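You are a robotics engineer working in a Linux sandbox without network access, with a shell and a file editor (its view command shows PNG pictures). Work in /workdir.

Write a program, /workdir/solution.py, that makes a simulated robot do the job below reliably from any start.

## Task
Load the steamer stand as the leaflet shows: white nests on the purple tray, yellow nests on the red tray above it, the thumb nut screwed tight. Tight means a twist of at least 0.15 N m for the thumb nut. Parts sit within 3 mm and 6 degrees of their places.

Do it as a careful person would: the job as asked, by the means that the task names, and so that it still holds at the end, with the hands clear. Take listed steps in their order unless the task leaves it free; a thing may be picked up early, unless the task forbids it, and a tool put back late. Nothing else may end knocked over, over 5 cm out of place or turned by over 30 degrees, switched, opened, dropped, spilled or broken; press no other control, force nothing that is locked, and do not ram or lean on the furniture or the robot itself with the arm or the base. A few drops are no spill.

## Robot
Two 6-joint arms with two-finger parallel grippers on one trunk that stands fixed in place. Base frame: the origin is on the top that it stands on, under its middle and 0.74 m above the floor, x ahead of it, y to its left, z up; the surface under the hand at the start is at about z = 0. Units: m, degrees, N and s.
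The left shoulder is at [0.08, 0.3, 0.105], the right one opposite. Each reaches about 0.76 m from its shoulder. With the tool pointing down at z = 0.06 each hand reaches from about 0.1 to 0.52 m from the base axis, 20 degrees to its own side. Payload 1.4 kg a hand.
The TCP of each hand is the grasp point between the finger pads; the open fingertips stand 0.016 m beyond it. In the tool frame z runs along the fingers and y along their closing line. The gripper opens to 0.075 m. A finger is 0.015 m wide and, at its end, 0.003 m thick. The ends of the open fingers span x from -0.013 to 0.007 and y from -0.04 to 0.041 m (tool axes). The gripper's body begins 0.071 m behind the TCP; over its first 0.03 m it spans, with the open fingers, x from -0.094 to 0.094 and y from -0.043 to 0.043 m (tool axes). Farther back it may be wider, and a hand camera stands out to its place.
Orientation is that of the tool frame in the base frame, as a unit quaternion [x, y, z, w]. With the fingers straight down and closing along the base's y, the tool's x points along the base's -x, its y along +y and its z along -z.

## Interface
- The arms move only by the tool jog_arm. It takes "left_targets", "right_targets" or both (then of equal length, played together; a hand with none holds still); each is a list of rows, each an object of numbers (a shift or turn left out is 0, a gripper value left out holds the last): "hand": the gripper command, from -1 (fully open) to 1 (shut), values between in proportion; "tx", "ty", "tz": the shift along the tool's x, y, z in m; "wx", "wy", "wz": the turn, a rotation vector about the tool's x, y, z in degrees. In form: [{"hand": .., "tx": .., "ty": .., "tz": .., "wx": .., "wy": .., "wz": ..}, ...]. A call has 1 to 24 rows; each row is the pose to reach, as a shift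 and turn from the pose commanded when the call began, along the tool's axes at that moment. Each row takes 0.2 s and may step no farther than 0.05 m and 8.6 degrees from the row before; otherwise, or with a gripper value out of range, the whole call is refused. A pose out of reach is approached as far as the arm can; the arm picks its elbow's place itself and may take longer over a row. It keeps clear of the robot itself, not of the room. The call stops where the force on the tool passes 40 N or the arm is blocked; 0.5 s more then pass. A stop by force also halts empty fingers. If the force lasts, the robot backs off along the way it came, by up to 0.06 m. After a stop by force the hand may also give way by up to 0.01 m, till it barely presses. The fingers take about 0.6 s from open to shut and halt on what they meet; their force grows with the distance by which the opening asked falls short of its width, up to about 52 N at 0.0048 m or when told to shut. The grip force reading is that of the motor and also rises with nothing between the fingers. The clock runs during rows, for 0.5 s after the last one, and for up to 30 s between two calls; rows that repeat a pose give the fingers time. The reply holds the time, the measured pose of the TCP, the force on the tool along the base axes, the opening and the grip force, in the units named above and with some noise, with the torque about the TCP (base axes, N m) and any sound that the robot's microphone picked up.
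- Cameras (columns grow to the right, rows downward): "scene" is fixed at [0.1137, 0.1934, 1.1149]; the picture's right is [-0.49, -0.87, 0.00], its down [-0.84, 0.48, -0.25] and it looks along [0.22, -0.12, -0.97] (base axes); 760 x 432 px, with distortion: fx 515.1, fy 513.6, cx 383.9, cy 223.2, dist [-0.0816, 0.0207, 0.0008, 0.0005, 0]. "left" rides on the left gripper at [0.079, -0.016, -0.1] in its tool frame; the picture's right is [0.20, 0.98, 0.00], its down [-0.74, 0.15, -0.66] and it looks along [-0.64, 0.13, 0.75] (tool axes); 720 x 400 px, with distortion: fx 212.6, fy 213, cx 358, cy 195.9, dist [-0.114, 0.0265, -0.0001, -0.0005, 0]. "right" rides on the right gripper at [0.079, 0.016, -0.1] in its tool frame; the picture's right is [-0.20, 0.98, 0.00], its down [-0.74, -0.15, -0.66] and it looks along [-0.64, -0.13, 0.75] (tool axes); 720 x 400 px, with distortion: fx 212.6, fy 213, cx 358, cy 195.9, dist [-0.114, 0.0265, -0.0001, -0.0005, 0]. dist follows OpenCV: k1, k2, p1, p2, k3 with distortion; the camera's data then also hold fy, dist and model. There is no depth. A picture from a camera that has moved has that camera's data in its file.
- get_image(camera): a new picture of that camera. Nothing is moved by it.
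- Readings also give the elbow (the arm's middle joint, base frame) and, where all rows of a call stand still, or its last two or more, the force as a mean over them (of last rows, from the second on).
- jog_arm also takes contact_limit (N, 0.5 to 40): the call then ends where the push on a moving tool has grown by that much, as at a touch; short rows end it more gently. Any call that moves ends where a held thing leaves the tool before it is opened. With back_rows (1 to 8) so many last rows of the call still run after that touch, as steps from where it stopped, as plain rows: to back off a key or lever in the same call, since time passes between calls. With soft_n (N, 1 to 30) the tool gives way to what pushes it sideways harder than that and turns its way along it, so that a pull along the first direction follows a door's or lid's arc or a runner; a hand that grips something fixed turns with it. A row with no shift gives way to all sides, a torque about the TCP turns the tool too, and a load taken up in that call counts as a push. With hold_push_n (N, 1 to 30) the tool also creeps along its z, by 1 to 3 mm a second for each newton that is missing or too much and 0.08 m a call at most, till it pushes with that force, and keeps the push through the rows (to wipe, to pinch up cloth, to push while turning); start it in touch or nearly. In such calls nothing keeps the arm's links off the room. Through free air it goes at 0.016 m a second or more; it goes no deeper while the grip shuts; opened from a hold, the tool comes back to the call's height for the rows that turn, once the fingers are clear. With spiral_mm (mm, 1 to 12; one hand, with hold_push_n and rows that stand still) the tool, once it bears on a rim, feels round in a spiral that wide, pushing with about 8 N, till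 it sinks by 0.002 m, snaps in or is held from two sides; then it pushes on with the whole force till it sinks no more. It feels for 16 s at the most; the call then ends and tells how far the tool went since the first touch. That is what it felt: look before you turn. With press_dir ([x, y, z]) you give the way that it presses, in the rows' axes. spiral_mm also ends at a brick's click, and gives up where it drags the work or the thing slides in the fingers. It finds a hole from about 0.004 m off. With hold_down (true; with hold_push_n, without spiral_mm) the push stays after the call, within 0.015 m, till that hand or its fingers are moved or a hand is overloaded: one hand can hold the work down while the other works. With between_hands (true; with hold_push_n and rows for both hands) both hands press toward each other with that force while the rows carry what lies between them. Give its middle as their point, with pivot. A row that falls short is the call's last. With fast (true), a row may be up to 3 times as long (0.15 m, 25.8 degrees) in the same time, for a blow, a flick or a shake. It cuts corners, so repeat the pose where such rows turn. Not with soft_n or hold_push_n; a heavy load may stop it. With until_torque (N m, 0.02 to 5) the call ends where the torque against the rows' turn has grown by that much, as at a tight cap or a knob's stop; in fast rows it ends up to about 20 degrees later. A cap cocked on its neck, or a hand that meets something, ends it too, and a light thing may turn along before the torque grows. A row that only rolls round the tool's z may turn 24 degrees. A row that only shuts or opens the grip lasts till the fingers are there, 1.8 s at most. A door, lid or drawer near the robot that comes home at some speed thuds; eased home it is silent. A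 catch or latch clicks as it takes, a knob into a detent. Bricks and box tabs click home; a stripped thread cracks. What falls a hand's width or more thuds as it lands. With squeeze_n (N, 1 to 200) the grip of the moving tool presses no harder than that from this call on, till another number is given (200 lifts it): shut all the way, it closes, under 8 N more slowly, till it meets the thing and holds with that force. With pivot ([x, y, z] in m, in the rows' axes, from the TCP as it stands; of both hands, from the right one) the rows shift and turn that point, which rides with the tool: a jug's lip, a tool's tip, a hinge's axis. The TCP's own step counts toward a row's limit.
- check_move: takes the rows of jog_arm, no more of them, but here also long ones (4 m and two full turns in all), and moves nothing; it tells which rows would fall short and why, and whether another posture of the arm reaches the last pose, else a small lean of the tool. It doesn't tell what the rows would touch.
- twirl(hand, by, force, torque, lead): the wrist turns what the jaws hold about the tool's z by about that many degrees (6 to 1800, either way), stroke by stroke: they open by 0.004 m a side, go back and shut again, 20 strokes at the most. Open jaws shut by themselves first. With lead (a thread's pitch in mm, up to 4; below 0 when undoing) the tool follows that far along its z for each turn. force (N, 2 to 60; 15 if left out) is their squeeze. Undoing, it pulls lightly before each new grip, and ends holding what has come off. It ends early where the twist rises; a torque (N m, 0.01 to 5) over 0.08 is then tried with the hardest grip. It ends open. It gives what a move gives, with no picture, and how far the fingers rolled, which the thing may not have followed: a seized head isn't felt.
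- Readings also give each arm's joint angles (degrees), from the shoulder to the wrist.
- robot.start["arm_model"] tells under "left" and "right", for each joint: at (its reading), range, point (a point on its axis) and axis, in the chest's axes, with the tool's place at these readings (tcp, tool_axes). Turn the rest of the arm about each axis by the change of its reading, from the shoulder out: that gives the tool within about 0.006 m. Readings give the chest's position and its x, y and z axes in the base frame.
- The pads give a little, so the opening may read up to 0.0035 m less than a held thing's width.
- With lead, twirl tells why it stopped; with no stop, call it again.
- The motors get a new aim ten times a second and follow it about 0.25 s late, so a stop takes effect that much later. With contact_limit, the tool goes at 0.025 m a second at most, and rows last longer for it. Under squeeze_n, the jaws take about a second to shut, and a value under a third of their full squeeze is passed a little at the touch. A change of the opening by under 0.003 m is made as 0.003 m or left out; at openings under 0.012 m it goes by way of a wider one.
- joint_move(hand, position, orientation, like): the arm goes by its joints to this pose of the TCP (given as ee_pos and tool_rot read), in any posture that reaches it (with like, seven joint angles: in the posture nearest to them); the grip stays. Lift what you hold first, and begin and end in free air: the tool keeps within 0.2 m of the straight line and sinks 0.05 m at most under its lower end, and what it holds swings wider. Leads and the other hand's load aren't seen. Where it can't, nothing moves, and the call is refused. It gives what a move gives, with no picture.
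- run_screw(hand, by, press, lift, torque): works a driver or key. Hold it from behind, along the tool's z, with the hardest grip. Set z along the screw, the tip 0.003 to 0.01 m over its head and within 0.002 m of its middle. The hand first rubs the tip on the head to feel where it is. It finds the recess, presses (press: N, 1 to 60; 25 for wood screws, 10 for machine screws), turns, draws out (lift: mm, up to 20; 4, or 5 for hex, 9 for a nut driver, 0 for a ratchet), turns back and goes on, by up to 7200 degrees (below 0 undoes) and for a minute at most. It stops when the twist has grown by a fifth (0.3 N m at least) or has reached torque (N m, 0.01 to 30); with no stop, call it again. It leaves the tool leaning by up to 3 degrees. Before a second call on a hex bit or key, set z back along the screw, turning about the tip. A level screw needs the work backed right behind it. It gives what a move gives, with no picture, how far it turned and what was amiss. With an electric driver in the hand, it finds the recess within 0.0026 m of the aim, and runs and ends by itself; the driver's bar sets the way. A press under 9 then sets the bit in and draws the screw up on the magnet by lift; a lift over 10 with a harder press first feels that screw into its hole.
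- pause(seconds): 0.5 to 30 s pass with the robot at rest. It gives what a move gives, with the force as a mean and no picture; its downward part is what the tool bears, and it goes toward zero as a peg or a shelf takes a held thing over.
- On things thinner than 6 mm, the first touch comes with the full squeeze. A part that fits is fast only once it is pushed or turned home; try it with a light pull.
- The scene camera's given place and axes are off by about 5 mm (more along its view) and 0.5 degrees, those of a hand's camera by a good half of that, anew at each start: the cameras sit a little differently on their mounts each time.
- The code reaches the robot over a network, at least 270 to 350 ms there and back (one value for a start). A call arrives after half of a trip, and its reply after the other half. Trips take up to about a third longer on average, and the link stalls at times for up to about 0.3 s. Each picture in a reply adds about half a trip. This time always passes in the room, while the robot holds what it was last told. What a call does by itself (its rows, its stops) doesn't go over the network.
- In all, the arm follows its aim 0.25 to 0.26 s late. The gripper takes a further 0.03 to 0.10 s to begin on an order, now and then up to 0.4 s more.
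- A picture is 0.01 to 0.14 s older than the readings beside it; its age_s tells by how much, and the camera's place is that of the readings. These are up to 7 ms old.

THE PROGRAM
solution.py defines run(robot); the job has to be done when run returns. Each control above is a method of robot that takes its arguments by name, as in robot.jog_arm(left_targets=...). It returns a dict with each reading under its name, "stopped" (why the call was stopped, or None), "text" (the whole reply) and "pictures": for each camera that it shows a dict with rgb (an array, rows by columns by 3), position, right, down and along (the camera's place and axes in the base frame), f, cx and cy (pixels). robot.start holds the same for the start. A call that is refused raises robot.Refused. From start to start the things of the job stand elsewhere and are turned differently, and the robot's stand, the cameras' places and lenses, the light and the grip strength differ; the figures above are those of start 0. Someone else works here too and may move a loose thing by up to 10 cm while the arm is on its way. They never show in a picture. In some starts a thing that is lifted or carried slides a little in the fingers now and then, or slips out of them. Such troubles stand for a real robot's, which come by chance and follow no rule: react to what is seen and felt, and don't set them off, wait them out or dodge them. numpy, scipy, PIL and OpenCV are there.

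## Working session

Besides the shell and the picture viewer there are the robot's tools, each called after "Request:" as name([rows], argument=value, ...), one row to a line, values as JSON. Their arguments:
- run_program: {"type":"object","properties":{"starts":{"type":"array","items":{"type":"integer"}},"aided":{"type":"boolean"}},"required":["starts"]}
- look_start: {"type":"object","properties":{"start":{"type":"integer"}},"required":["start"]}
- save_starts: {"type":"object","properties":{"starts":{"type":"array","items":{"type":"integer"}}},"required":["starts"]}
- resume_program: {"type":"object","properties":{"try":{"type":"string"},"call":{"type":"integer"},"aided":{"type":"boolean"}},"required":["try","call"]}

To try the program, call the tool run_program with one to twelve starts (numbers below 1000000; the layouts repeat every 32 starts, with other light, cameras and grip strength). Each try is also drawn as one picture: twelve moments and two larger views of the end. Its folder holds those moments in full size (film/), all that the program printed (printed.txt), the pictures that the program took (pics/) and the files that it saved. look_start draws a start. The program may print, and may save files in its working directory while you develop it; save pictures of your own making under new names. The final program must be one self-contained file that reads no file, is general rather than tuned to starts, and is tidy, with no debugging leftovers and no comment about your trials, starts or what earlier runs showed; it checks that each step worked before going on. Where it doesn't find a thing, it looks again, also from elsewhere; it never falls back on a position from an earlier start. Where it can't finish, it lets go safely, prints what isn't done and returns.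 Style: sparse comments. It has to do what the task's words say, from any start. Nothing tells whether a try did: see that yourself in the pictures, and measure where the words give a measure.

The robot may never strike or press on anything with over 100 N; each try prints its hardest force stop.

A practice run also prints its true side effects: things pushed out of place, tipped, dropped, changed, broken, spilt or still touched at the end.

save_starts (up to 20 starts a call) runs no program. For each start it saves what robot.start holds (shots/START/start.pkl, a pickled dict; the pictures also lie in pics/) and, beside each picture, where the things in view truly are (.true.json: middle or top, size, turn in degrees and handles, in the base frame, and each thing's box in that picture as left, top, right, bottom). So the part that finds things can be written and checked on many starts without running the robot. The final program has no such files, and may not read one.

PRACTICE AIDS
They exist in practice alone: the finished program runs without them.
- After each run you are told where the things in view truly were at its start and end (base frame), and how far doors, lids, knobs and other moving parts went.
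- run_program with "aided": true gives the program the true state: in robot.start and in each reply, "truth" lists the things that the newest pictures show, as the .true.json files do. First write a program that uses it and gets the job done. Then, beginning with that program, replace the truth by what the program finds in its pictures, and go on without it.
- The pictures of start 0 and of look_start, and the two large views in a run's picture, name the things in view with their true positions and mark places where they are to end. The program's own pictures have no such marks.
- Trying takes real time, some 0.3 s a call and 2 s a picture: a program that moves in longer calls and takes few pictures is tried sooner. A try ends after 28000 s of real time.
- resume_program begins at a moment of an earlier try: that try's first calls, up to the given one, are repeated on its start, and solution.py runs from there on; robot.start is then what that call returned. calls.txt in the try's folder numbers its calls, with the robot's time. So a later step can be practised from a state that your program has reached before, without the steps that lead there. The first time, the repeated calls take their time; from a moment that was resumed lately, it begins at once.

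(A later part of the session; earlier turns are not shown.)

```bash
cd /workdir && cat src/c_see.py src/d_map.py
```

```text
# ---------------------------------------------------------------- pictures

WOOD = np.array([150., 128., 95.])


def camera_pose(picture):
    return from_axes(picture['position'], [picture['right'], picture['down'], picture['along']])


def sample(image, pixels, how=cv2.INTER_LINEAR):
    flat = pixels.reshape(len(pixels), -1, 2).astype(np.float32)
    values = cv2.remap(image, flat[..., 0], flat[..., 1], how, borderMode=cv2.BORDER_REPLICATE)
    return values.reshape(pixels.shape[:-1] + image.shape[2:])


def blur(image, sigma):
    return cv2.GaussianBlur(image, (0, 0), sigma)


def wall(eye, middle, radius, low, high, outward, count, foot=None):
    """Where a round wall is seen to meet what lies outside (1) or inside (-1) it.

    Gives points, their tangents and the way toward that side.
    """
    out = polar(np.arange(count) * 2 * np.pi / count)
    top = middle + radius * out + high * UP
    bottom = middle + (foot or radius) * out + low * UP
    seen = ((eye - top) * out).sum(1) * outward > -((foot or radius) - radius) * (eye - top)[:, 2] / (high - low)
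    return np.where(seen[:, None], bottom, top), np.cross(UP, out), out * outward


def hidden(points, eye, cylinders):
    """Which points lie behind any of the upright cylinders (x, y, radius, bottom, top)."""
    if not len(cylinders):
        return np.zeros(len(points), bool)
    x, y, radius, bottom, top = np.asarray(cylinders, float).T[..., None]
    ray = eye - points
    ends = np.sort([(level - points[:, 2]) / (ray[:, 2] + 1e-9) for level in (bottom, top)], 0).clip(0, 1)
    offset = vec(x, y) - points[:, :2]
    along = np.clip((offset * ray[:, :2]).sum(-1) / (norm(ray[:, :2]) ** 2 + 1e-12), *ends)
    return ((norm(offset - along[..., None] * ray[:, :2]) < radius) & (ends[1] > ends[0])).any(0)


def pockets(tray):
    return apply(tray, POCKET_AT * polar(np.arange(4) * np.pi / 2))


def tray_edges(eye):
    rings = [wall(eye, middle, radius, FLOOR_Z, RING_Z, side, 40)
             for middle in pockets(np.eye(4)) for radius, side in ((RING_IN, -1), (RING_OUT, 1))]
    points, along, out = (np.vstack(part) for part in zip(*rings))
    level_with_rim = points + (eye - points) * ((RIM_Z - points[:, 2]) / (eye[2] - points[:, 2] + 1e-9))[:, None]
    seen = norm(level_with_rim[:, :2]) < FLOOR_R
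    return points[seen], along[seen], out[seen]


def outline(radius, low, high, foot=None):
    def edges(eye):
        points, along, out = wall(eye, 0, radius, low, high, 1, 90, foot)
        return points, along, -out
    return edges


def nut_edges(eye):
    cap, stem = outline(.0168, .007, .0228)(eye), outline(.009, 0, .007)(eye)
    free = np.r_[~hidden(cap[0] + .03 * unit(cap[0] - eye), eye, [(0, 0, .009, 0, .007)]),
                 ~hidden(stem[0], eye, [(0, 0, .0175, .006, .0228)]) & (np.arange(90) % 2 == 0)]
    return [np.vstack(pair)[free] for pair in zip(cap, stem)]


EDGES = {'purple': tray_edges, 'red': tray_edges, 'stand': outline(.0797, DISC_Z - .001, DISC_Z),
         'white': outline(NEST_R, 0, NEST_H, .0272), 'yellow': outline(NEST_R, 0, NEST_H, .0272),
         'nut': nut_edges}


# A colour mix in which each kind is brighter than its surround, and how far inside (px) its edge then shows.
MIXES = {'purple': ((1, -1, 0), 0), 'red': ((1, -1, 0), 0), 'stand': ((-1, 0, 1.5), .15),
         'white': ((-1, .3, 1.1), 0), 'yellow': ((0, 1, -1.4), .6), 'nut': ((-1, 0, 0), .4)}


def likeness(rgb, kind):
    """For each pixel, from 0 to 1, how much its colour is that of this kind of part."""
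    red, green, blue = np.moveaxis(rgb, -1, 0)

    def over(value, level, soft):
        return np.clip((value - level) / soft + .5, 0, 1)

    if kind in ('purple', 'red'):
        purple = over(blue - green, .3 * (red - green), 4)
        return over(red, 1.6 * green + 8, 8) * over(blue, green - 8, 4) * (purple if kind == 'purple' else 1 - purple)
    if kind == 'yellow':
        return over(green, 1.9 * blue + 8, 15) * over(green, .5 * red, 10)
    plain = over(green, .76 * red, 8) * over(1.12 * red + 4, green, 6)
    grey = over(blue / (red + 2), .74, .08) * plain
    if kind == 'nut':
        return np.maximum(grey * over(170, red, 50), plain * over(62, red, 20))
    return grey * over(red, 85 if kind == 'white' else 50, 30)


class Fit:
    """A part's pose in a camera's frame, with the equations (lhs @ twist = rhs) that its edges give."""

    def __init__(self, pose, lhs, rhs, found, sought):
        self.pose, self.lhs, self.rhs, self.found, self.sought = pose, lhs, rhs, found, sought

    def good(self, share=.5, least=25):
        return self.found >= max(least, share * self.sought)


class View:
    """A picture, with the best present guess at its camera's pose."""

    def __init__(self, name, picture, q, pose):
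        self.name, self.q, self.pose = name, q, pose
        self.rgb = picture['rgb'].astype(np.float32)
        self.focal = np.array([picture['f'], picture.get('fy', picture['f'])])
        self.middle = np.array([picture['cx'], picture['cy']])
        self.bend = np.array(picture.get('dist', np.zeros(5)), float)
        self.size = np.array(self.rgb.shape[1::-1])
        self.clear = np.ones(self.rgb.shape[:2], np.uint8)

    def project(self, points):
        """Pixels of points given in the camera's frame."""
        flat = points[..., :2] / np.maximum(points[..., 2:], 1e-3)
        x, y = flat[..., 0], flat[..., 1]
        rr = np.minimum(x * x + y * y, 1.6 * norm(self.size / 2 / self.focal) ** 2)
        k1, k2, p1, p2, k3 = self.bend
        skew = vec(2 * p1 * x * y + p2 * (rr + 2 * x * x), p1 * (rr + 2 * y * y) + 2 * p2 * x * y).clip(-.05, .05)
        return ((flat * (1 + rr * (k1 + rr * (k2 + rr * k3)))[..., None] + skew) * self.focal + self.middle).clip(-9999, 9999)

    def pixels(self, points):
        return self.project((points - self.pose[:3, 3]) @ self.pose[:3, :3])

    def shows(self, pixels, border=2):
        inside = ((pixels > border) & (pixels < self.size - 1 - border)).all(-1)
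        column, row = np.moveaxis(np.clip(np.round(pixels), 0, self.size - 1).astype(int), -1, 0)
        return inside & (self.clear[row, column] > 0)

    def cover(self, centres, radii):
        """Mark the part of the picture that these spheres take up."""
        local = apply(inverse(self.pose), centres)
        for point, radius in zip(local, radii):
            if point[2] > radius + .01:
                across = unit(np.cross(point, [1., 0, 0]))
                round_it = polar(np.arange(12) * np.pi / 6)[:, :2] @ np.array([across, np.cross(unit(point), across)])
                cv2.fillConvexPoly(self.clear, self.project(point + radius * round_it).round().astype(np.int32), 0)

    def plan(self, x, y, z):
        """The picture laid on the level plane at z (rows along x), and where it is valid."""
        pixels = self.pixels(vec(x[:, None], y, z))
        return sample(self.rgb, pixels), self.shows(pixels)

    def wood_gains(self):
        rgb, valid = self.plan(np.arange(.1, .55, .005), np.arange(-.55, .55, .005), 0)
        return WOOD / np.median(rgb[valid], 0)

    def edge_shifts(self, image, pixels, tangent, normal, span):
        """How far along each normal the image rises most steeply, and how steeply."""
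        offsets = np.arange(-span - 2, span + 2.01, .25)
        strip = pixels[:, None, None] + offsets[:, None, None] * normal[:, None, None]
        profile = sample(image, strip + np.array([-.8, 0, .8])[:, None] * tangent[:, None, None], cv2.INTER_CUBIC)
        slope = np.gradient(cv2.GaussianBlur(profile.mean(-1), (13, 1), 2.2), .25, axis=1)
        peak = 8 + (slope * np.exp(-.25 * (offsets / span) ** 2))[:, 8:-8].argmax(1)
        height = slope[np.arange(len(peak)), peak]
        weight = (slope - .6 * height[:, None]).clip(0) * (np.abs(offsets - offsets[peak, None]) < 2)
        return weight @ offsets / (weight.sum(1) + 1e-9), height

    def fit(self, kind, guess, spread, spans, covers=()):
        """Move a part's outline from `guess` onto its edges in the picture."""
        mix, inset = MIXES[kind]
        image = self.rgb @ np.array(mix, np.float32)
        prior = np.r_[spread, .25] ** -2.
        first = pose = inverse(self.pose) @ guess
        for span in spans:
            points, along, inward = EDGES[kind](inverse(pose)[:3, 3])
            if len(points) < 9:
                return Fit(first, None, None, 0, 0)
            pixels = self.project(apply(pose, points))
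            tangent = unit(self.project(apply(pose, points + 1e-4 * along)) - pixels)
            normal = tangent[:, ::-1] * [1, -1]
            normal *= np.sign(((self.project(apply(pose, points + 1e-4 * inward)) - pixels) * normal).sum(1))[:, None]
            sought = self.shows(pixels + 2 * normal) & self.shows(pixels - 2 * normal)
            sought &= ~hidden(apply(self.pose @ pose, points), self.pose[:3, 3], covers)
            shift, height = self.edge_shifts(image, pixels + inset * normal, tangent, normal, span)
            use = sought & (height > 2) & (np.abs(shift) < span)
            moved = self.project(apply(pose @ motion(1e-5 * np.eye(6)[:, :3], 1e-5 * np.eye(6)[:, 3:]), points))
            J, shift = np.c_[((moved - pixels) * normal).sum(-1).T / 1e-5, np.ones(len(points))][use], shift[use]
            pull, step = np.r_[twist(inverse(pose) @ first), 0] * prior, np.zeros(7)
            for softness in np.array([2, 1, .5, .3, .3]) * span:
                trust = (1 + ((shift - J @ step) / softness) ** 2) ** -2. / .45 ** 2
                lhs, rhs = J.T * trust @ J, J.T * trust @ shift
                step = np.linalg.solve(lhs + np.diag(prior), rhs + pull)
            pose = pose @ motion(step[:3], step[3:6])
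        blend = lhs[:6, 6] / (lhs[6, 6] + prior[6])
        lhs, rhs = lhs[:6, :6] - np.outer(blend, lhs[6, :6]), rhs[:6] - blend * rhs[6]
        return Fit(pose, lhs, rhs - lhs @ step[:6], int((np.abs(shift - J @ step) < .7).sum()), int(sought.sum()))


def disc(radius, step, hole=-1.):
    reach = np.arange(-int(radius / step) - 1, int(radius / step) + 2) * step
    distance = np.hypot(reach[:, None], reach)
    return (np.clip((radius - distance) / step + .5, 0, 1) * np.clip((distance - hole) / step + .5, 0, 1)).astype(np.float32)


def mean_under(kernel, image, valid):
    """Mean of the valid pixels under the kernel, and the share of them that is valid."""
    valid = valid.astype(np.float32)
    share = cv2.filter2D(valid, -1, kernel / kernel.sum(), borderType=cv2.BORDER_CONSTANT)
    total = cv2.filter2D(image.astype(np.float32) * valid, -1, kernel / kernel.sum(), borderType=cv2.BORDER_CONSTANT)
    return total / np.maximum(share, 1e-3), share


FACES = {'purple': (FLOOR_R, .007), 'red': (FLOOR_R, .007), 'stand': (DISC_R, DISC_Z),
         'white': (NEST_R, .012), 'yellow': (NEST_R, .012), 'nut': (NUT_R, .017)}


def spot(view, kind, near, reach, z=0.):
    """Scores and rough poses of what looks like this kind of part within `reach` of a place."""
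    radius, height = FACES[kind]
    step = .002 if reach < .3 or radius < .05 else .004
    x, y = np.array(near)[:2, None] + np.arange(-reach - radius - .03, reach + radius + .03, step)
    rgb, valid = view.plan(x, y, z + height)
    like = likeness(rgb, kind)
    inside, share = mean_under(disc(radius - .002, step), like, valid)
    gap = .004 + .008 * norm((view.pose[:2, 3] - near[:2])) / view.pose[2, 3]
    other = np.maximum(like, likeness(rgb, 'white')) if kind in ('yellow', 'nut') else like
    outside, seen = mean_under(disc(radius + gap + .012, step, radius + gap), other, valid)
    score = (inside - outside) * np.sqrt(np.minimum(share, 2 * seen).clip(0)) * (share > .35)
    score[np.hypot(x[:, None] - near[0], y - near[1]) > reach] = 0
    found = []
    while len(found) < 12 and score.max() > .2:
        i, j = np.unravel_index(score.argmax(), score.shape)
        found.append((float(score[i, j]), upright([x[i], y[j], z])))
        score[np.hypot(x[:, None] - x[i], y - y[j]) < 1.7 * radius] = 0
    if found and kind in ('purple', 'red'):
        dx, dy, yaw = grid(np.arange(-.016, .017, .002), np.arange(-.016, .017, .002), np.arange(0, 90, 3) * DEG)
        poses = upright(found[0][1][:3, 3] + vec(dx, dy, 0), yaw)
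        rings = (pockets(np.eye(4))[:, None] + .0314 * polar(np.arange(16) * np.pi / 8)).reshape(-1, 3)
        pale = rgb[..., 1] / (rgb[..., 0] + 10)
        ridge = (blur(pale, .002 / step) - blur(pale, .007 / step)) * valid
        cells = (apply(poses, rings)[..., 1::-1] - [y[0], x[0]]) / step
        return [(found[0][0], poses[sample(ridge, cells).mean(1).argmax()])]
    return found


POST_YAWS = np.arange(90) * DEG


def post_votes(view, place):
    """How well the edges of the stand's square post fit each of POST_YAWS."""
    toward = (view.pose[:3, 3] - place) * [1, 1, 0]
    across = np.cross(UP, unit(toward))
    offsets = np.arange(-.014, .0141, .0001)
    pixels = view.pixels(place + np.arange(DISC_Z + .008, POST_Z - .002, .001)[:, None, None] * UP + offsets[:, None] * across)
    rows = view.shows(pixels).all(1)
    if rows.sum() < 30:
        return 0 * POST_YAWS
    strip = cv2.GaussianBlur(sample(np.log(view.rgb + 10), pixels[rows], cv2.INTER_CUBIC), (0, 0), 2, sigmaY=1.5)
    slope = np.gradient(strip, axis=1)
    edge = np.sqrt(norm(slope) + 2 * np.abs(slope[..., 0] - slope[..., 2])).mean(0)
    edge -= blur(edge[None], 15)[0]
    corners = POST_HALF * 2 ** .5 * polar(POST_YAWS[:, None] + (np.arange(4) + .5) * np.pi / 2)
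    nearness = corners @ unit(toward)
    sideways = corners @ across / (1 - nearness / norm(toward))
    in_sight = nearness > nearness.min(1, keepdims=True)
    slips = np.arange(-.0025, .0026, .0001)[:, None, None]
    votes = (np.interp(sideways + slips, offsets, edge) * in_sight).sum(-1) - 2 * (slips[..., 0] / .01) ** 2 * edge.std()
    return votes.max(0) / edge.std()


# ---------------------------------------------------------------- calibration

class Mark:
    """A part during one spell in which it does not move."""

    def __init__(self, pose, height):
        self.pose = self.first = upright(np.r_[pose[:2, 3], height], yaw_of(pose))
        self.sightings = 0


class Survey:
    """Least squares over the errors of both arms and the scene camera and the poses of all marks."""

    MARK_SPREAD = np.array([.05, .05, .0003, .1 * DEG, .1 * DEG, .5])

    def __init__(self, arms, scene):
        self.arms, self.scene, self.scene_errors = arms, scene, np.zeros(6)
        size = len(ARM_SPREAD)
        self.slots = {'left': slice(0, size), 'right': slice(size, 2 * size), 'scene': slice(2 * size, 2 * size + 6)}
        self.spread = np.r_[ARM_SPREAD, ARM_SPREAD, SCENE_SPREAD]
        self.covariance = self.given_marks = np.diag(self.spread ** 2)
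        self.marks, self.sightings = [], []

    def errors(self, name):
        return self.scene_errors if name == 'scene' else self.arms[name].errors

    def eye(self, name, q, errors=None):
        errors = self.errors(name) if errors is None else errors
        if name == 'scene':
            return self.scene @ motion(errors[..., :3], errors[..., 3:])
        return self.arms[name].eye(q, errors)

    def sensitivity(self, name, q, pose):
        """A world pose in the camera's frame, and how that changes with the camera's errors."""
        errors = self.errors(name)
        varied = errors + 1e-5 * np.eye(len(errors) + 1, len(errors), -1)
        seen = inverse(self.eye(name, q[..., None, :], varied)) @ pose[..., None, :, :]
        return seen[..., 0, :, :], np.swapaxes(twist(inverse(seen[..., :1, :, :]) @ seen[..., 1:, :, :]), -1, -2) / 1e-5

    def doubt(self, name, q, pose):
        """Spread of the pose in which the camera will see a thing that stands at `pose`."""
        J = self.sensitivity(name, q, pose)[1]
        return np.sqrt((J @ self.covariance[self.slots[name], self.slots[name]] * J).sum(-1))

    def novelty(self, name, q, pose):
        """How much a sighting from each of these postures would tell that is not yet known."""
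        J = self.sensitivity(name, q, pose)[1] / np.repeat([.0005, .15 * DEG], 3)[:, None]
        slot = self.slots[name]
        return np.linalg.slogdet(np.eye(6) + J @ self.given_marks[slot, slot] @ np.swapaxes(J, -1, -2))[1]

    def add(self, view, mark, fit, deep=.0003):
        """Take in a measurement; `deep` is how far it may be biased along the line of sight."""
        sight = unit(inverse(fit.pose)[:3, 3])
        noise = np.diag(np.r_[[.0002 ** 2] * 3, [(.08 * DEG) ** 2] * 3])
        noise[:3, :3] += deep ** 2 * np.outer(sight, sight)
        keep = np.linalg.inv(np.eye(6) + fit.lhs @ noise)
        self.sightings.append((view.name, view.q, mark, fit.pose, keep @ fit.lhs, keep @ fit.rhs))
        mark.sightings += 1
        if mark not in self.marks:
            self.marks.append(mark)
        self.solve()
        view.pose = self.eye(view.name, view.q)

    def solve(self):
        count = len(self.spread)
        for turn in range(4):
            errors = np.concatenate([self.errors(name) for name in self.slots])
            lhs = np.zeros((count + 6 * len(self.marks),) * 2)
            lhs[:count, :count] = np.diag(self.spread ** -2.)
            lhs[count:, count:] = np.diag(np.tile(self.MARK_SPREAD ** -2., len(self.marks)))
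            pulls = [twist(inverse(mark.pose) @ mark.first) * self.MARK_SPREAD ** -2. for mark in self.marks]
            rhs = np.concatenate([-errors * self.spread ** -2.] + pulls)
            for name, slot in self.slots.items():
                mine = [s for s in self.sightings if s[0] == name]
                if not mine:
                    continue
                seen, slopes = self.sensitivity(name, np.array([s[1] for s in mine]), np.array([s[2].pose for s in mine]))
                for sighting, pose, slope in zip(mine, seen, slopes):
                    _, _, mark, measured, weight, pull = sighting
                    miss = twist(inverse(measured) @ pose)
                    fresh = turn < 2 and sighting is self.sightings[-1]
                    trust = 1 if fresh else 1 / (1 + max(0, miss @ weight @ miss - 2 * miss @ pull) / 25)
                    columns = np.r_[slot, count + 6 * self.marks.index(mark) + np.arange(6)]
                    J = np.c_[slope, np.eye(6)]
                    lhs[np.ix_(columns, columns)] += trust * J.T @ weight @ J
                    rhs[columns] += trust * J.T @ (pull - weight @ miss)
            step = np.linalg.solve(lhs, rhs)
            for name, slot in self.slots.items():
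                self.errors(name)[:] += step[slot]
            for mark, change in zip(self.marks, step[count:].reshape(-1, 6)):
                mark.pose = mark.pose @ motion(change[:3], change[3:])
        self.covariance = np.linalg.inv(lhs)[:count, :count]
        self.given_marks = np.linalg.inv(lhs[:count, :count])
```

```bash
cd /workdir && cat src/e_room.py src/f_eyes.py
```

```text
# ---------------------------------------------------------------- clearance and routes

RADII = {'purple': TRAY_R, 'red': TRAY_R, 'stand': DISC_R, 'white': NEST_R, 'yellow': NEST_R, 'nut': NUT_R}
SHAPES = {'stand': [(DISC_R, DISC_Z), (.0085, .128), (STUD_R, STUD_Z)], 'nut': [(NUT_R, NUT_H)],
          **dict.fromkeys(('purple', 'red'), [(TRAY_R, RIM_Z), (HUB_R, TRAY_H)]),
          **dict.fromkeys(('white', 'yellow'), [(NEST_R, NEST_H)])}
MAP_X, MAP_Y, MAP_STEP = np.arange(-.2, .95, .005), np.arange(-1, 1, .005), .005


class Part:
    def __init__(self, kind, pose):
        self.kind, self.pose, self.home, self.mark = kind, pose, pose[:3, 3], None
        self.radius, self.is_tray = RADII[kind], kind in ('purple', 'red')
        self.seat, self.held, self.stray, self.square = None, None, False, 0.

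    @property
    def place(self):
        return self.pose[:3, 3]

    def cylinders(self):
        x, y, z = self.place
        return [(x, y, radius, z, z + height) for radius, height in SHAPES[self.kind]]

    def spheres(self, held):
        """Spheres round the part when it has the pose `held` in the tool frame."""
        r = .007 if self.is_tray else .009
        count = int(self.radius * 500) + 4
        centres = (self.radius - r) * polar(np.arange(count) * 2 * np.pi / count) + r * UP
        if self.is_tray:
            centres = np.vstack([centres, centres[::3] * [.55, .55, 1]])
        return np.c_[apply(held, centres), np.full(len(centres), r)]


def gap_to(centres, radii, cylinder):
    x, y, radius, bottom, top = cylinder
    side = np.hypot(centres[..., 0] - x, centres[..., 1] - y) - radius
    over = np.maximum(centres[..., 2] - top, bottom - centres[..., 2])
    return np.hypot(side.clip(0), over.clip(0)) + np.maximum(side, over).clip(None, 0) - radii


def signed_distance(mask):
    inside, outside = (cv2.distanceTransform(m.astype(np.uint8), cv2.DIST_L2, 3).clip(0, 200) for m in (mask, ~mask))
    return (outside - inside) * MAP_STEP


def looked_up(field, points):
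    rows = np.clip((points[..., 0] - MAP_X[0]) / MAP_STEP + .5, 0, len(MAP_X) - 1).astype(int)
    columns = np.clip((points[..., 1] - MAP_Y[0]) / MAP_STEP + .5, 0, len(MAP_Y) - 1).astype(int)
    return field[rows, columns]


def opened(mask, size):
    return cv2.morphologyEx(mask.astype(np.uint8), cv2.MORPH_OPEN, np.ones((size, size), np.uint8)) > 0


def front_edge(points, yaws):
    """The longest edge that a patch turns to the origin: pose of its middle, and half its length."""
    corners = cv2.convexHull(points[:, :2].astype(np.float32))[:, 0]
    rim = np.vstack([np.linspace(a, b, 2 + int(norm(a - b) / .002)) for a, b in zip(corners, np.roll(corners, 1, 0))])
    depths = rim @ polar(yaws)[:, :2].T
    yaw = yaws[((depths < depths.min(0) + .006).sum(0) * depths.min(0)).argmax()]
    depth, along = rim @ polar(yaw)[:2], rim @ polar(yaw + np.pi / 2)[:2]
    along = along[depth < depth.min() + .025]
    return upright(np.zeros(3), yaw) @ motion([depth.min(), (along.min() + along.max()) / 2, 0]), np.ptp(along) / 2


class Room:
    """What the arms must keep clear of."""

    def __init__(self, arms):
        self.arms, self.parts = arms, []
        self.clutter, self.leaflets = np.ones((len(MAP_X), len(MAP_Y)), np.float32), []

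    def chart(self, view):
        """Note what is neither table nor part: standing leaflets, and clutter of unknown height."""
        rgb, valid = view.plan(MAP_X, MAP_Y, 0)
        red, green, blue = np.moveaxis(blur(rgb, .8) + 2, -1, 0)
        cells = vec(MAP_X[:, None], MAP_Y, 0)
        valid &= ~hidden(cells.reshape(-1, 3), view.pose[:3, 3], [
            (x, y, radius + .02, 0, top) for part in self.parts for x, y, radius, _, top in part.cylinders()]
        ).reshape(valid.shape)
        odd = (np.abs(green / red - .85) > .1) | (np.abs(blue / red - .6) > .14) | (red < 50) | (red > 225)
        self.clutter = signed_distance(opened(odd & valid, 3))
        paper = opened(valid & (blue > .74 * red) & (blue > 135) & (cells[..., 0] > .33), 3)
        count, labels = cv2.connectedComponents(cv2.morphologyEx(paper.astype(np.uint8), cv2.MORPH_CLOSE, np.ones((3, 3))))
        sheets = [cells[labels == i] for i in range(1, count) if (labels == i).sum() * MAP_STEP ** 2 > .008]
        middle = np.mean([part.place for part in self.parts], 0) * [.7, 1, 0]
        self.leaflets, yaws = [], np.arange(-60, 60, .5) * DEG
        for sheet in sorted(sheets, key=lambda sheet: norm(sheet - middle).min()):
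            pose, half = front_edge(sheet - middle, yaws)
            self.leaflets.append((motion(middle) @ pose, half))
            yaws = yaw_of(self.leaflets[0][0]) + np.arange(-8, 8, .5) * DEG

    def obstacles(self, arm, without=(), alone=False):
        """Cylinders round everything, less the flat bodies of `without`, and the other arm if `alone`."""
        other = self.arms['left' if arm.name == 'right' else 'right']
        found = [c for part in self.parts if part is not arm.load for c in part.cylinders()[part in without:]]
        found += [(0, 0, .05, 0, 2), (*other.base[:2], .06, 0, .16)]
        if alone:
            return found
        centres, radii = other.spheres(other.q)
        big = radii > .02
        found += [(x, y, r + .015, z - r - .015, z + r + .015) for (x, y, z), r in zip(centres[big], radii[big])]
        x, y, z = other.tool()[:3, 3]
        return found + [(x, y, .07, z - .04, z + .08)]

    def leaflet_gap(self, points):
        gap = np.ones(points.shape[:-1])
        for pose, half in self.leaflets:
            depth, along, height = np.moveaxis(apply(inverse(pose), points), -1, 0)
            outside = vec(.33 * height - .94 * depth, np.abs(along) - half, height - .27)
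            gap = np.minimum(gap, norm(outside.clip(0)) + outside.max(-1).clip(None, 0))
        return gap

    def clearance(self, arm, q, width=None, load=None, without=(), table=0., alone=False):
        """Least gap (m) at each posture; the gap to the table counts as wider by `table`."""
        centres, radii = arm.spheres(q, width, load)
        height = centres[..., 2]
        gap = (height - radii + table).min(-1)
        low, high = centres.min(-2) - .1, centres.max(-2) + .1
        for cylinder in self.obstacles(arm, without, alone):
            x, y, radius, bottom, top = cylinder
            near = (low < [x + radius, y + radius, top]).all(-1) & (high > [x - radius, y - radius, bottom]).all(-1)
            if near.any():
                gap[near] = np.minimum(gap[near], gap_to(centres[near], radii, cylinder).min(-1))
        hand, reach = centres[..., :-15, :], radii[:-15]
        gap = np.minimum(gap, gap_to(hand, reach, (*arm.base[:2], .058, 0, .15)).min(-1))
        upper = norm(hand[..., ::3, None, :] - centres[..., None, -7:, :]) - reach[::3, None] - .042
        camera = norm(centres[..., len(hand_spheres(0, 1)) - 1, None, :] - centres[..., -14:, :]) - .065
        gap = np.minimum(gap, np.minimum(upper.min((-1, -2)), camera.min(-1)))
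        gap = np.minimum(gap, (self.leaflet_gap(centres) - radii).min(-1))
        beside = looked_up(self.clutter, centres)
        return np.minimum(gap, (np.maximum(beside, height - .11) - radii).min(-1).clip(.009))

    def route(self, arm, goal, width):
        """Closely spaced joint values from the arm's posture to `goal`, and the clearance along them."""
        part = arm.load
        load = None if part is None else part.spheres(part.held)
        ends = np.array([arm.q, goal])
        nodes = np.vstack([ends, self.waypoints(arm, ends)])

        def judge(Q):
            gap = self.clearance(arm, Q, width, load, table=-.02 if part is None else 0)
            T = arm.tool(Q)
            strain = 1 + ((.035 - gap).clip(0) / .009) ** 2
            if part is not None:
                strain += (lean_of(T @ part.held) / (8 * DEG)) ** 2 + 8 * T[:, 2, 3]
            return gap, strain

        gaps, strains = judge(nodes)
        least = min(.006, gaps[:2].min() - .002)
        keep = (gaps > max(least, .008)) | (np.arange(len(nodes)) < 2)
        nodes, strains = nodes[keep], strains[keep]
        span = (np.abs(nodes[:, None] - nodes) * [.4, .4, .3, .25, .2, .1]).max(-1)
        costs = span * np.minimum(strains[:, None], strains) + .03
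        legs = {}
        for _ in range(250):
            stops = cheapest(costs)
            fresh = [leg for leg in zip(stops, stops[1:]) if leg not in legs]
            if not fresh:
                break
            for a, b in fresh:
                Q = np.linspace(nodes[a], nodes[b], 3 + int(span[a, b] / .006))
                gap, strain = judge(Q)
                legs[a, b], legs[b, a] = (Q, gap), (Q[::-1], gap[::-1])
                costs[a, b] = costs[b, a] = span[a, b] * strain.mean() + .03 if gap.min() > least else np.inf
        else:
            stops = cheapest(np.where([[(a, b) in legs for b in range(len(nodes))] for a in range(len(nodes))], costs, np.inf))
        if not stops:
            raise Trouble(f'no clear way for the {arm.name} arm')
        path, gap = (np.concatenate([legs[leg][i][:-1] for leg in zip(stops, stops[1:])]) for i in (0, 1))
        gap[np.cumsum([0] + [len(legs[leg][1]) - 1 for leg in zip(stops, stops[1:-1])])] *= .4
        return np.vstack([path, goal]), np.r_[gap, 0]

    def waypoints(self, arm, ends):
        """Postures above, behind and between the two ends of a route."""
        T = arm.tool(ends)
        headings = heading_of(T)
        tilts = np.arctan2((T[:, :3, 2] * polar(headings)).sum(1), -T[:, 2, 2])
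        out = T[:, :3, 3] * [1, 1, 0] - arm.base
        bearings = bearing_of(out)
        rolls = wrap(headings - bearings)
        end, lift, back, more = grid([0, 1], [.03, .07, .13], [0, .07], [0, 15 * DEG])
        above = tool_pose(T[end, :3, 3] + lift[:, None] * UP - back[:, None] * unit(out[end]), headings[end], tilts[end] + more)
        share, reach, height, aside = np.random.default_rng(0).uniform([-.2, .16, .07, -.25], [1.2, .5, .27, .25], (150, 4)).T
        bearing, part = np.interp(share, [0, 1], bearings) + aside, share.clip(0, 1)
        tilt = np.interp(part, [0, 1], tilts)
        tilt = np.maximum(tilt, (height - .15) * 3 + (reach - .3).clip(0) * 1.8) if arm.load is None or not arm.load.is_tray else tilt
        between = tool_pose(arm.base + reach[:, None] * polar(bearing) + height[:, None] * UP,
                            bearing + np.interp(part, [0, 1], rolls) * (np.arange(150) % 3 > 0), tilt)
        q, reached = arm.solve(np.vstack([above, between]))
        return q[reached][:90]


def cheapest(costs):
    """The cheapest chain of nodes from the first to the second, or an empty list."""
    total, before = costs[0].copy(), np.zeros(len(costs), int)
    total[0] = 0
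    for _ in range(5):
        through = total[:, None] + costs
        better = through.min(0) < total
        before, total = np.where(better, through.argmin(0), before), np.minimum(through.min(0), total)
    stops = [1] if np.isfinite(total[1]) else []
    while stops and stops[0] != 0:
        stops.insert(0, int(before[stops[0]]))
    return stops


# ---------------------------------------------------------------- finding things

WANTED = {'stand': 1, 'purple': 1, 'red': 1, 'white': 4, 'yellow': 4, 'nut': 1}
TABLE_MIDDLE = np.array([.3, 0, 0])


class Cell:
    """The robot with what it knows of the table: looking, measuring and getting about."""

    def __init__(self, robot):
        self.robot = robot
        self.arms = {name: Arm(robot, name) for name in ('left', 'right')}
        self.survey = Survey(self.arms, camera_pose(robot.start['pictures']['scene']))
        self.room = Room(self.arms)
        self.parts, self.stack, self.span = self.room.parts, [], [-.3, .3]
        self.gains, self.false_alarms, self.fallen, self.dice = {}, [], set(), np.random.default_rng(0)

    def all_of(self, kind):
        return [part for part in self.parts if part.kind == kind]

    def loose(self, kind):
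        return [part for part in self.all_of(kind) if part.seat is None]

    def top(self):
        """The uppermost tray on the stand, or the bare stand."""
        return (self.all_of('stand') + [part for part in self.stack if part.is_tray])[-1]

    def update(self):
        """Let all parts follow the survey, the stack that they lie on, or the hand that holds them."""
        for part in self.parts:
            if part.mark is not None:
                part.pose = part.mark.pose
        for tray in reversed([part for part in self.stack if part.is_tray]):
            tray.seat.base.pose = tray.pose @ inverse(tray.seat.offset)
        for part in self.stack:
            part.pose = part.seat.pose
        for arm in self.arms.values():
            if arm.load is not None:
                arm.load.held = arm.lens() @ arm.hold
                arm.load.pose = arm.tool() @ arm.load.held

    def other(self, arm):
        return self.arms['left' if arm.name == 'right' else 'right']

    def look(self, name):
        picture = self.robot.get_image(camera=name)['pictures'][name]
        q = np.zeros(6)
        if name != 'scene':
            arm = self.arms[name]
            q = arm.q = arm.solve(camera_pose(picture) @ inverse(arm.mount), arm.q, False, -DEG)[0]
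        view = View(name, picture, q, self.survey.eye(name, q))
        self.update()
        for arm in self.arms.values():
            centres, radii = arm.spheres(arm.q)
            view.cover(centres, radii + (.001 if arm.name == name else .012))
            view.cover(arm.base + vec(0, np.linspace(-.08, .08, 5), 0), [.05] * 5)
        if name not in self.gains:
            self.gains[name] = view.wood_gains().astype(np.float32)
        view.rgb *= self.gains[name]
        return view

    def covers(self, part):
        """Cylinders that may hide the edges of this part."""
        found = [(x, y, radius + .002, bottom, top + .001) for other in self.parts if other is not part
                 for x, y, radius, bottom, top in other.cylinders() if top > part.place[2] + FLOOR_Z + .003]
        if part.is_tray or part.kind == 'stand':
            x, y, radius, bottom, top = part.cylinders()[1]
            found.append((x, y, radius + .002, bottom, top))
        return found

    def match(self, view, part, guess, spans, share=.55):
        """A good fit of the part's outline, starting from `guess`, or None."""
        doubt = self.survey.doubt(view.name, view.q, guess) + part.stray * np.array([0, 0, .003, .07, .07, 0])
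        spread = np.r_[.015, .015, 2 * doubt[2] + .001, 2 * doubt[3:5] + .5 * DEG, .1 if part.is_tray else .001]
        before, part.pose = part.pose, guess
        fit = view.fit(part.kind, guess, spread, spans, self.covers(part))
        part.pose = before
        miss = twist(inverse(guess) @ view.pose @ fit.pose)
        sound = fit.good(share, share * (64 if part.is_tray else 50))
        note('match', view.name, part.kind, fit.found, fit.sought, miss[:3] * 1000, miss[3:] / DEG, sound)  #D
        return fit if sound and (np.abs(miss) < 3 * spread).all() else None

    def measure(self, view, part, reach=.14):
        """Find the part in the view, near where it was. Gives how far off it was, or None."""
        level = part.seat.height if part.seat else part.place[2] * part.stray
        fit = self.match(view, part, part.pose, (4, 3, 2, 2)) if part.seat or part.mark or part.stray else None
        if fit is None:
            rivals = [other.place for other in self.all_of(part.kind) if other is not part and other.held is None]
            guesses = [pose for score, pose in spot(view, part.kind, part.place, reach, level) if score > .3
                       and all(norm((pose[:3, 3] - rival)[:2]) > part.radius for rival in rivals)]
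            for guess in sorted(guesses, key=lambda pose: norm(pose[:3, 3] - part.place))[:3]:
                turn = wrap(yaw_of(guess) - yaw_of(part.pose), np.pi / 2) if part.is_tray else 0
                guess = upright(guess[:3, 3], yaw_of(part.pose) + turn)
                fit = self.match(view, part, guess, (3, 2, 2) if view.name == 'scene' else (7, 5, 3, 2, 2))
                if fit:
                    break
        if fit is None:
            return None
        seen = view.pose @ fit.pose
        off = norm((seen - part.pose)[:2, 3])
        if part.stray and view.name != 'scene':
            part.pose, part.stray = seen, seen[2, 3] > .003 or lean_of(seen) > (3 if part.is_tray else 8) * DEG
            level = 0.
        if not part.stray:
            slack = .003 + 4 * self.survey.doubt(view.name, view.q, seen)[2]
            if part.mark is None or norm((seen - part.mark.pose)[:2, 3]) > slack:
                part.mark = Mark(seen, level)
            self.survey.add(view, part.mark, fit, .01 if view.name == 'scene' else .0003)
        self.update()
        note('measured', view.name, part.kind, 'off %.1f' % (off * 1000), 'sightings', part.mark and part.mark.sightings, against_truth(self, part))  #D
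        return off

    def scan(self, view):
        """Add the likeliest finds in this view for the parts that are still missing."""
        for kind, count in WANTED.items():
            if len(self.all_of(kind)) == count:
                continue
            for score, pose in spot(view, kind, TABLE_MIDDLE, .75):
                place, part = pose[:3, 3], Part(kind, pose)
                reach = min(norm(place - arm.base) for arm in self.arms.values())
                taken = any(norm((place - other.place)[:2]) < other.radius + part.radius - .012 for other in self.parts
                            if not {part.kind, other.kind} & self.fallen or kind == other.kind or other.seat)
                doubted = any(kind == k and norm(place - p) < .03 for k, p in self.false_alarms)
                enough = score > {'stand': .6, 'purple': .25, 'red': .25}.get(kind, .45)
                if (enough and .09 < reach < .7 and place[0] > .03 and not taken and not doubted
                        and len(self.all_of(kind)) < count):
                    part.stray = kind in self.fallen
                    self.parts.append(part)
                    self.span = [min(self.span[0], place[1] - part.radius), max(self.span[1], place[1] + part.radius)]
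                    note('found', view.name, kind, '%.2f' % score, against_truth(self, part))  #D

    def scan_stack(self, view):
        """Look on the stand for nests that have fallen there."""
        top = self.top()
        for kind in sorted(self.fallen & {'white', 'yellow'}):
            for score, pose in spot(view, kind, top.place, TRAY_R, top.place[2] + FLOOR_Z + .002):
                known = any(norm((pose[:3, 3] - nest.place)[:2]) < NEST_R for nest in self.all_of(kind))
                if score > .45 and not known and len(self.all_of(kind)) < WANTED[kind]:
                    self.parts.append(Part(kind, pose))
                    self.parts[-1].stray = True
                    note('found on stack', view.name, kind, '%.2f' % score, against_truth(self, self.parts[-1]))  #D

    def take_stock(self, bearing=95):
        """With the hands out of the way, find everything anew that the scene camera shows."""
        for arm in self.arms.values():
            self.park(arm, bearing)
        view = self.look('scene')
        if self.stack:
            self.measure(view, self.top())
        self.parts[:] = [part for part in self.parts if part.seat or part.stray or part.kind == 'stand' and self.stack
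                         or not view.shows(view.pixels(part.place + .015 * UP))]
        if self.stack:
            self.scan_stack(view)
        self.scan(view)
        return view

    def search(self, kinds):
        """Look for what is missing of these kinds, with the arms elsewhere and then with the hands' cameras."""
        def missing():
            return [kind for kind in kinds if len(self.all_of(kind)) < WANTED[kind]]

        for bearing in (95, 40):
            if missing():
                self.take_stock(bearing)
        for arm in self.arms.values():
            for bearing, reach in itertools.product((-45, 0, 45, -85), (.42, .2)):
                if not missing():
                    return
                self.park(self.other(arm))
                q = self.viewpoints(arm, arm.base + reach * polar(arm.side * bearing * DEG), .25, .35)
                if len(q):
                    self.travel(arm, q[np.abs(q - arm.q).max(1).argmin()], WIDE_OPEN)
                    arm.rest()
                    view = self.look(arm.name)
                    if self.stack:
                        self.scan_stack(view)
                    self.scan(view)
        if missing():
            self.false_alarms.clear()
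            raise Trouble(f'the {NAMES[missing()[0]]} is not to be found')

    def travel(self, arm, goal, width=None, short=0.):
        """Go to a posture by a clear way, or stop `short` of it."""
        if arm.adrift:
            arm.find_aim()
        if norm(goal - arm.q) > .5 * DEG:
            self.update()
            path, gap = self.room.route(arm, goal, arm.width if width is None else max(width, arm.width))
            note('travel', arm.name, len(path), 'gap %.1f' % (gap[1:-1].min() * 1000))  #D
            places = arm.read_pose(path)[:, :3, 3]
            count = np.flatnonzero(np.r_[True, norm(places - places[-1]) >= short])[-1]
            if count > 2:
                arm.follow(path[:count], np.clip(.02 + 5 * gap[:count], .04, .19), width)

    def parking(self, arm, bearing=95):
        bearing *= arm.side * DEG
        return arm.solve(tool_pose(arm.base + .24 * polar(bearing) + .27 * UP, bearing, 35 * DEG))[0]

    def park(self, arm, bearing=95):
        if np.abs(self.parking(arm, bearing) - arm.q).max() > 4 * DEG:
            self.travel(arm, self.parking(arm, bearing), WIDE_OPEN)

    def rise(self):
        """Take both hands straight up from where they start, and out of the scene camera's way."""
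        for arm in self.arms.values():
            arm.find_aim()
            place = arm.tool()[:3, 3]
            out = unit(place * [1, 1, 0] - arm.base)
            arm.glide(tool_pose(place * [1, 1, 0] + .02 * out + .25 * UP, bearing_of(out), 28 * DEG), .12, WIDE_OPEN)
            arm.follow(np.linspace(arm.q, self.parking(arm), 60), .22)

    def viewpoints(self, arm, target, near=.17, far=.27, count=400):
        """Clear postures from which the hand camera has the target in free sight."""
        bearing = bearing_of(target - arm.base)
        turn, tilt, roll, down, aside, distance = self.dice.uniform(
            [-1, -.1, -.6, .15, -.3, near], [1, .8, .6, .5, .3, far], (count, 6)).T
        T = tool_pose(np.zeros(3), bearing + turn, tilt) @ upright(np.zeros(3), roll)
        sight = apply(arm.mount, unit(vec(aside, -down - .15, 1)) * distance[:, None])
        T[:, :3, 3] = target - (T[:, :3, :3] @ sight[..., None])[..., 0]
        q, reached = arm.solve(T, margin=6 * DEG)
        q = q[reached & (T[:, 2, 3] > .09)]
        if not len(q):
            return q
        q = q[self.room.clearance(arm, q, WIDE_OPEN) > .03]
        blockers = [c for c in self.room.obstacles(arm) if norm(target[:2] - c[:2]) > .01 or c[3] > STUD_Z]
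        return q[[not hidden(target[None] + .01 * UP, eye, blockers)[0] for eye in arm.eye(q)[:, :3, 3]]] if len(q) else q

    def calibrate(self, arm):
        """Look at the trays from the postures about which least is known."""
        trays, done = self.all_of('purple') + self.all_of('red'), 0
        for _ in range(12):
            best = None
            for tray in trays:
                q = self.viewpoints(arm, tray.place)
                if len(q):
                    doubt = self.survey.novelty(arm.name, q, tray.pose) / (1 + .4 * np.abs(q - arm.q).max(1))
                    if best is None or doubt.max() > best[0]:
                        best = doubt.max(), q[doubt.argmax()]
            if best is None:
                break
            self.travel(arm, best[1], WIDE_OPEN)
            arm.rest()
            view = self.look(arm.name)
            seen = [self.measure(view, tray) for tray in trays if self.in_sight(view, tray, .36)]
            done += any(off is not None for off in seen)
            if done == 6:
                return
        raise Trouble(f'the {arm.name} camera did not see the trays')

    def in_sight(self, view, part, within):
        return norm(part.place - view.pose[:3, 3]) < within and view.shows(view.pixels(part.place), 40)
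```

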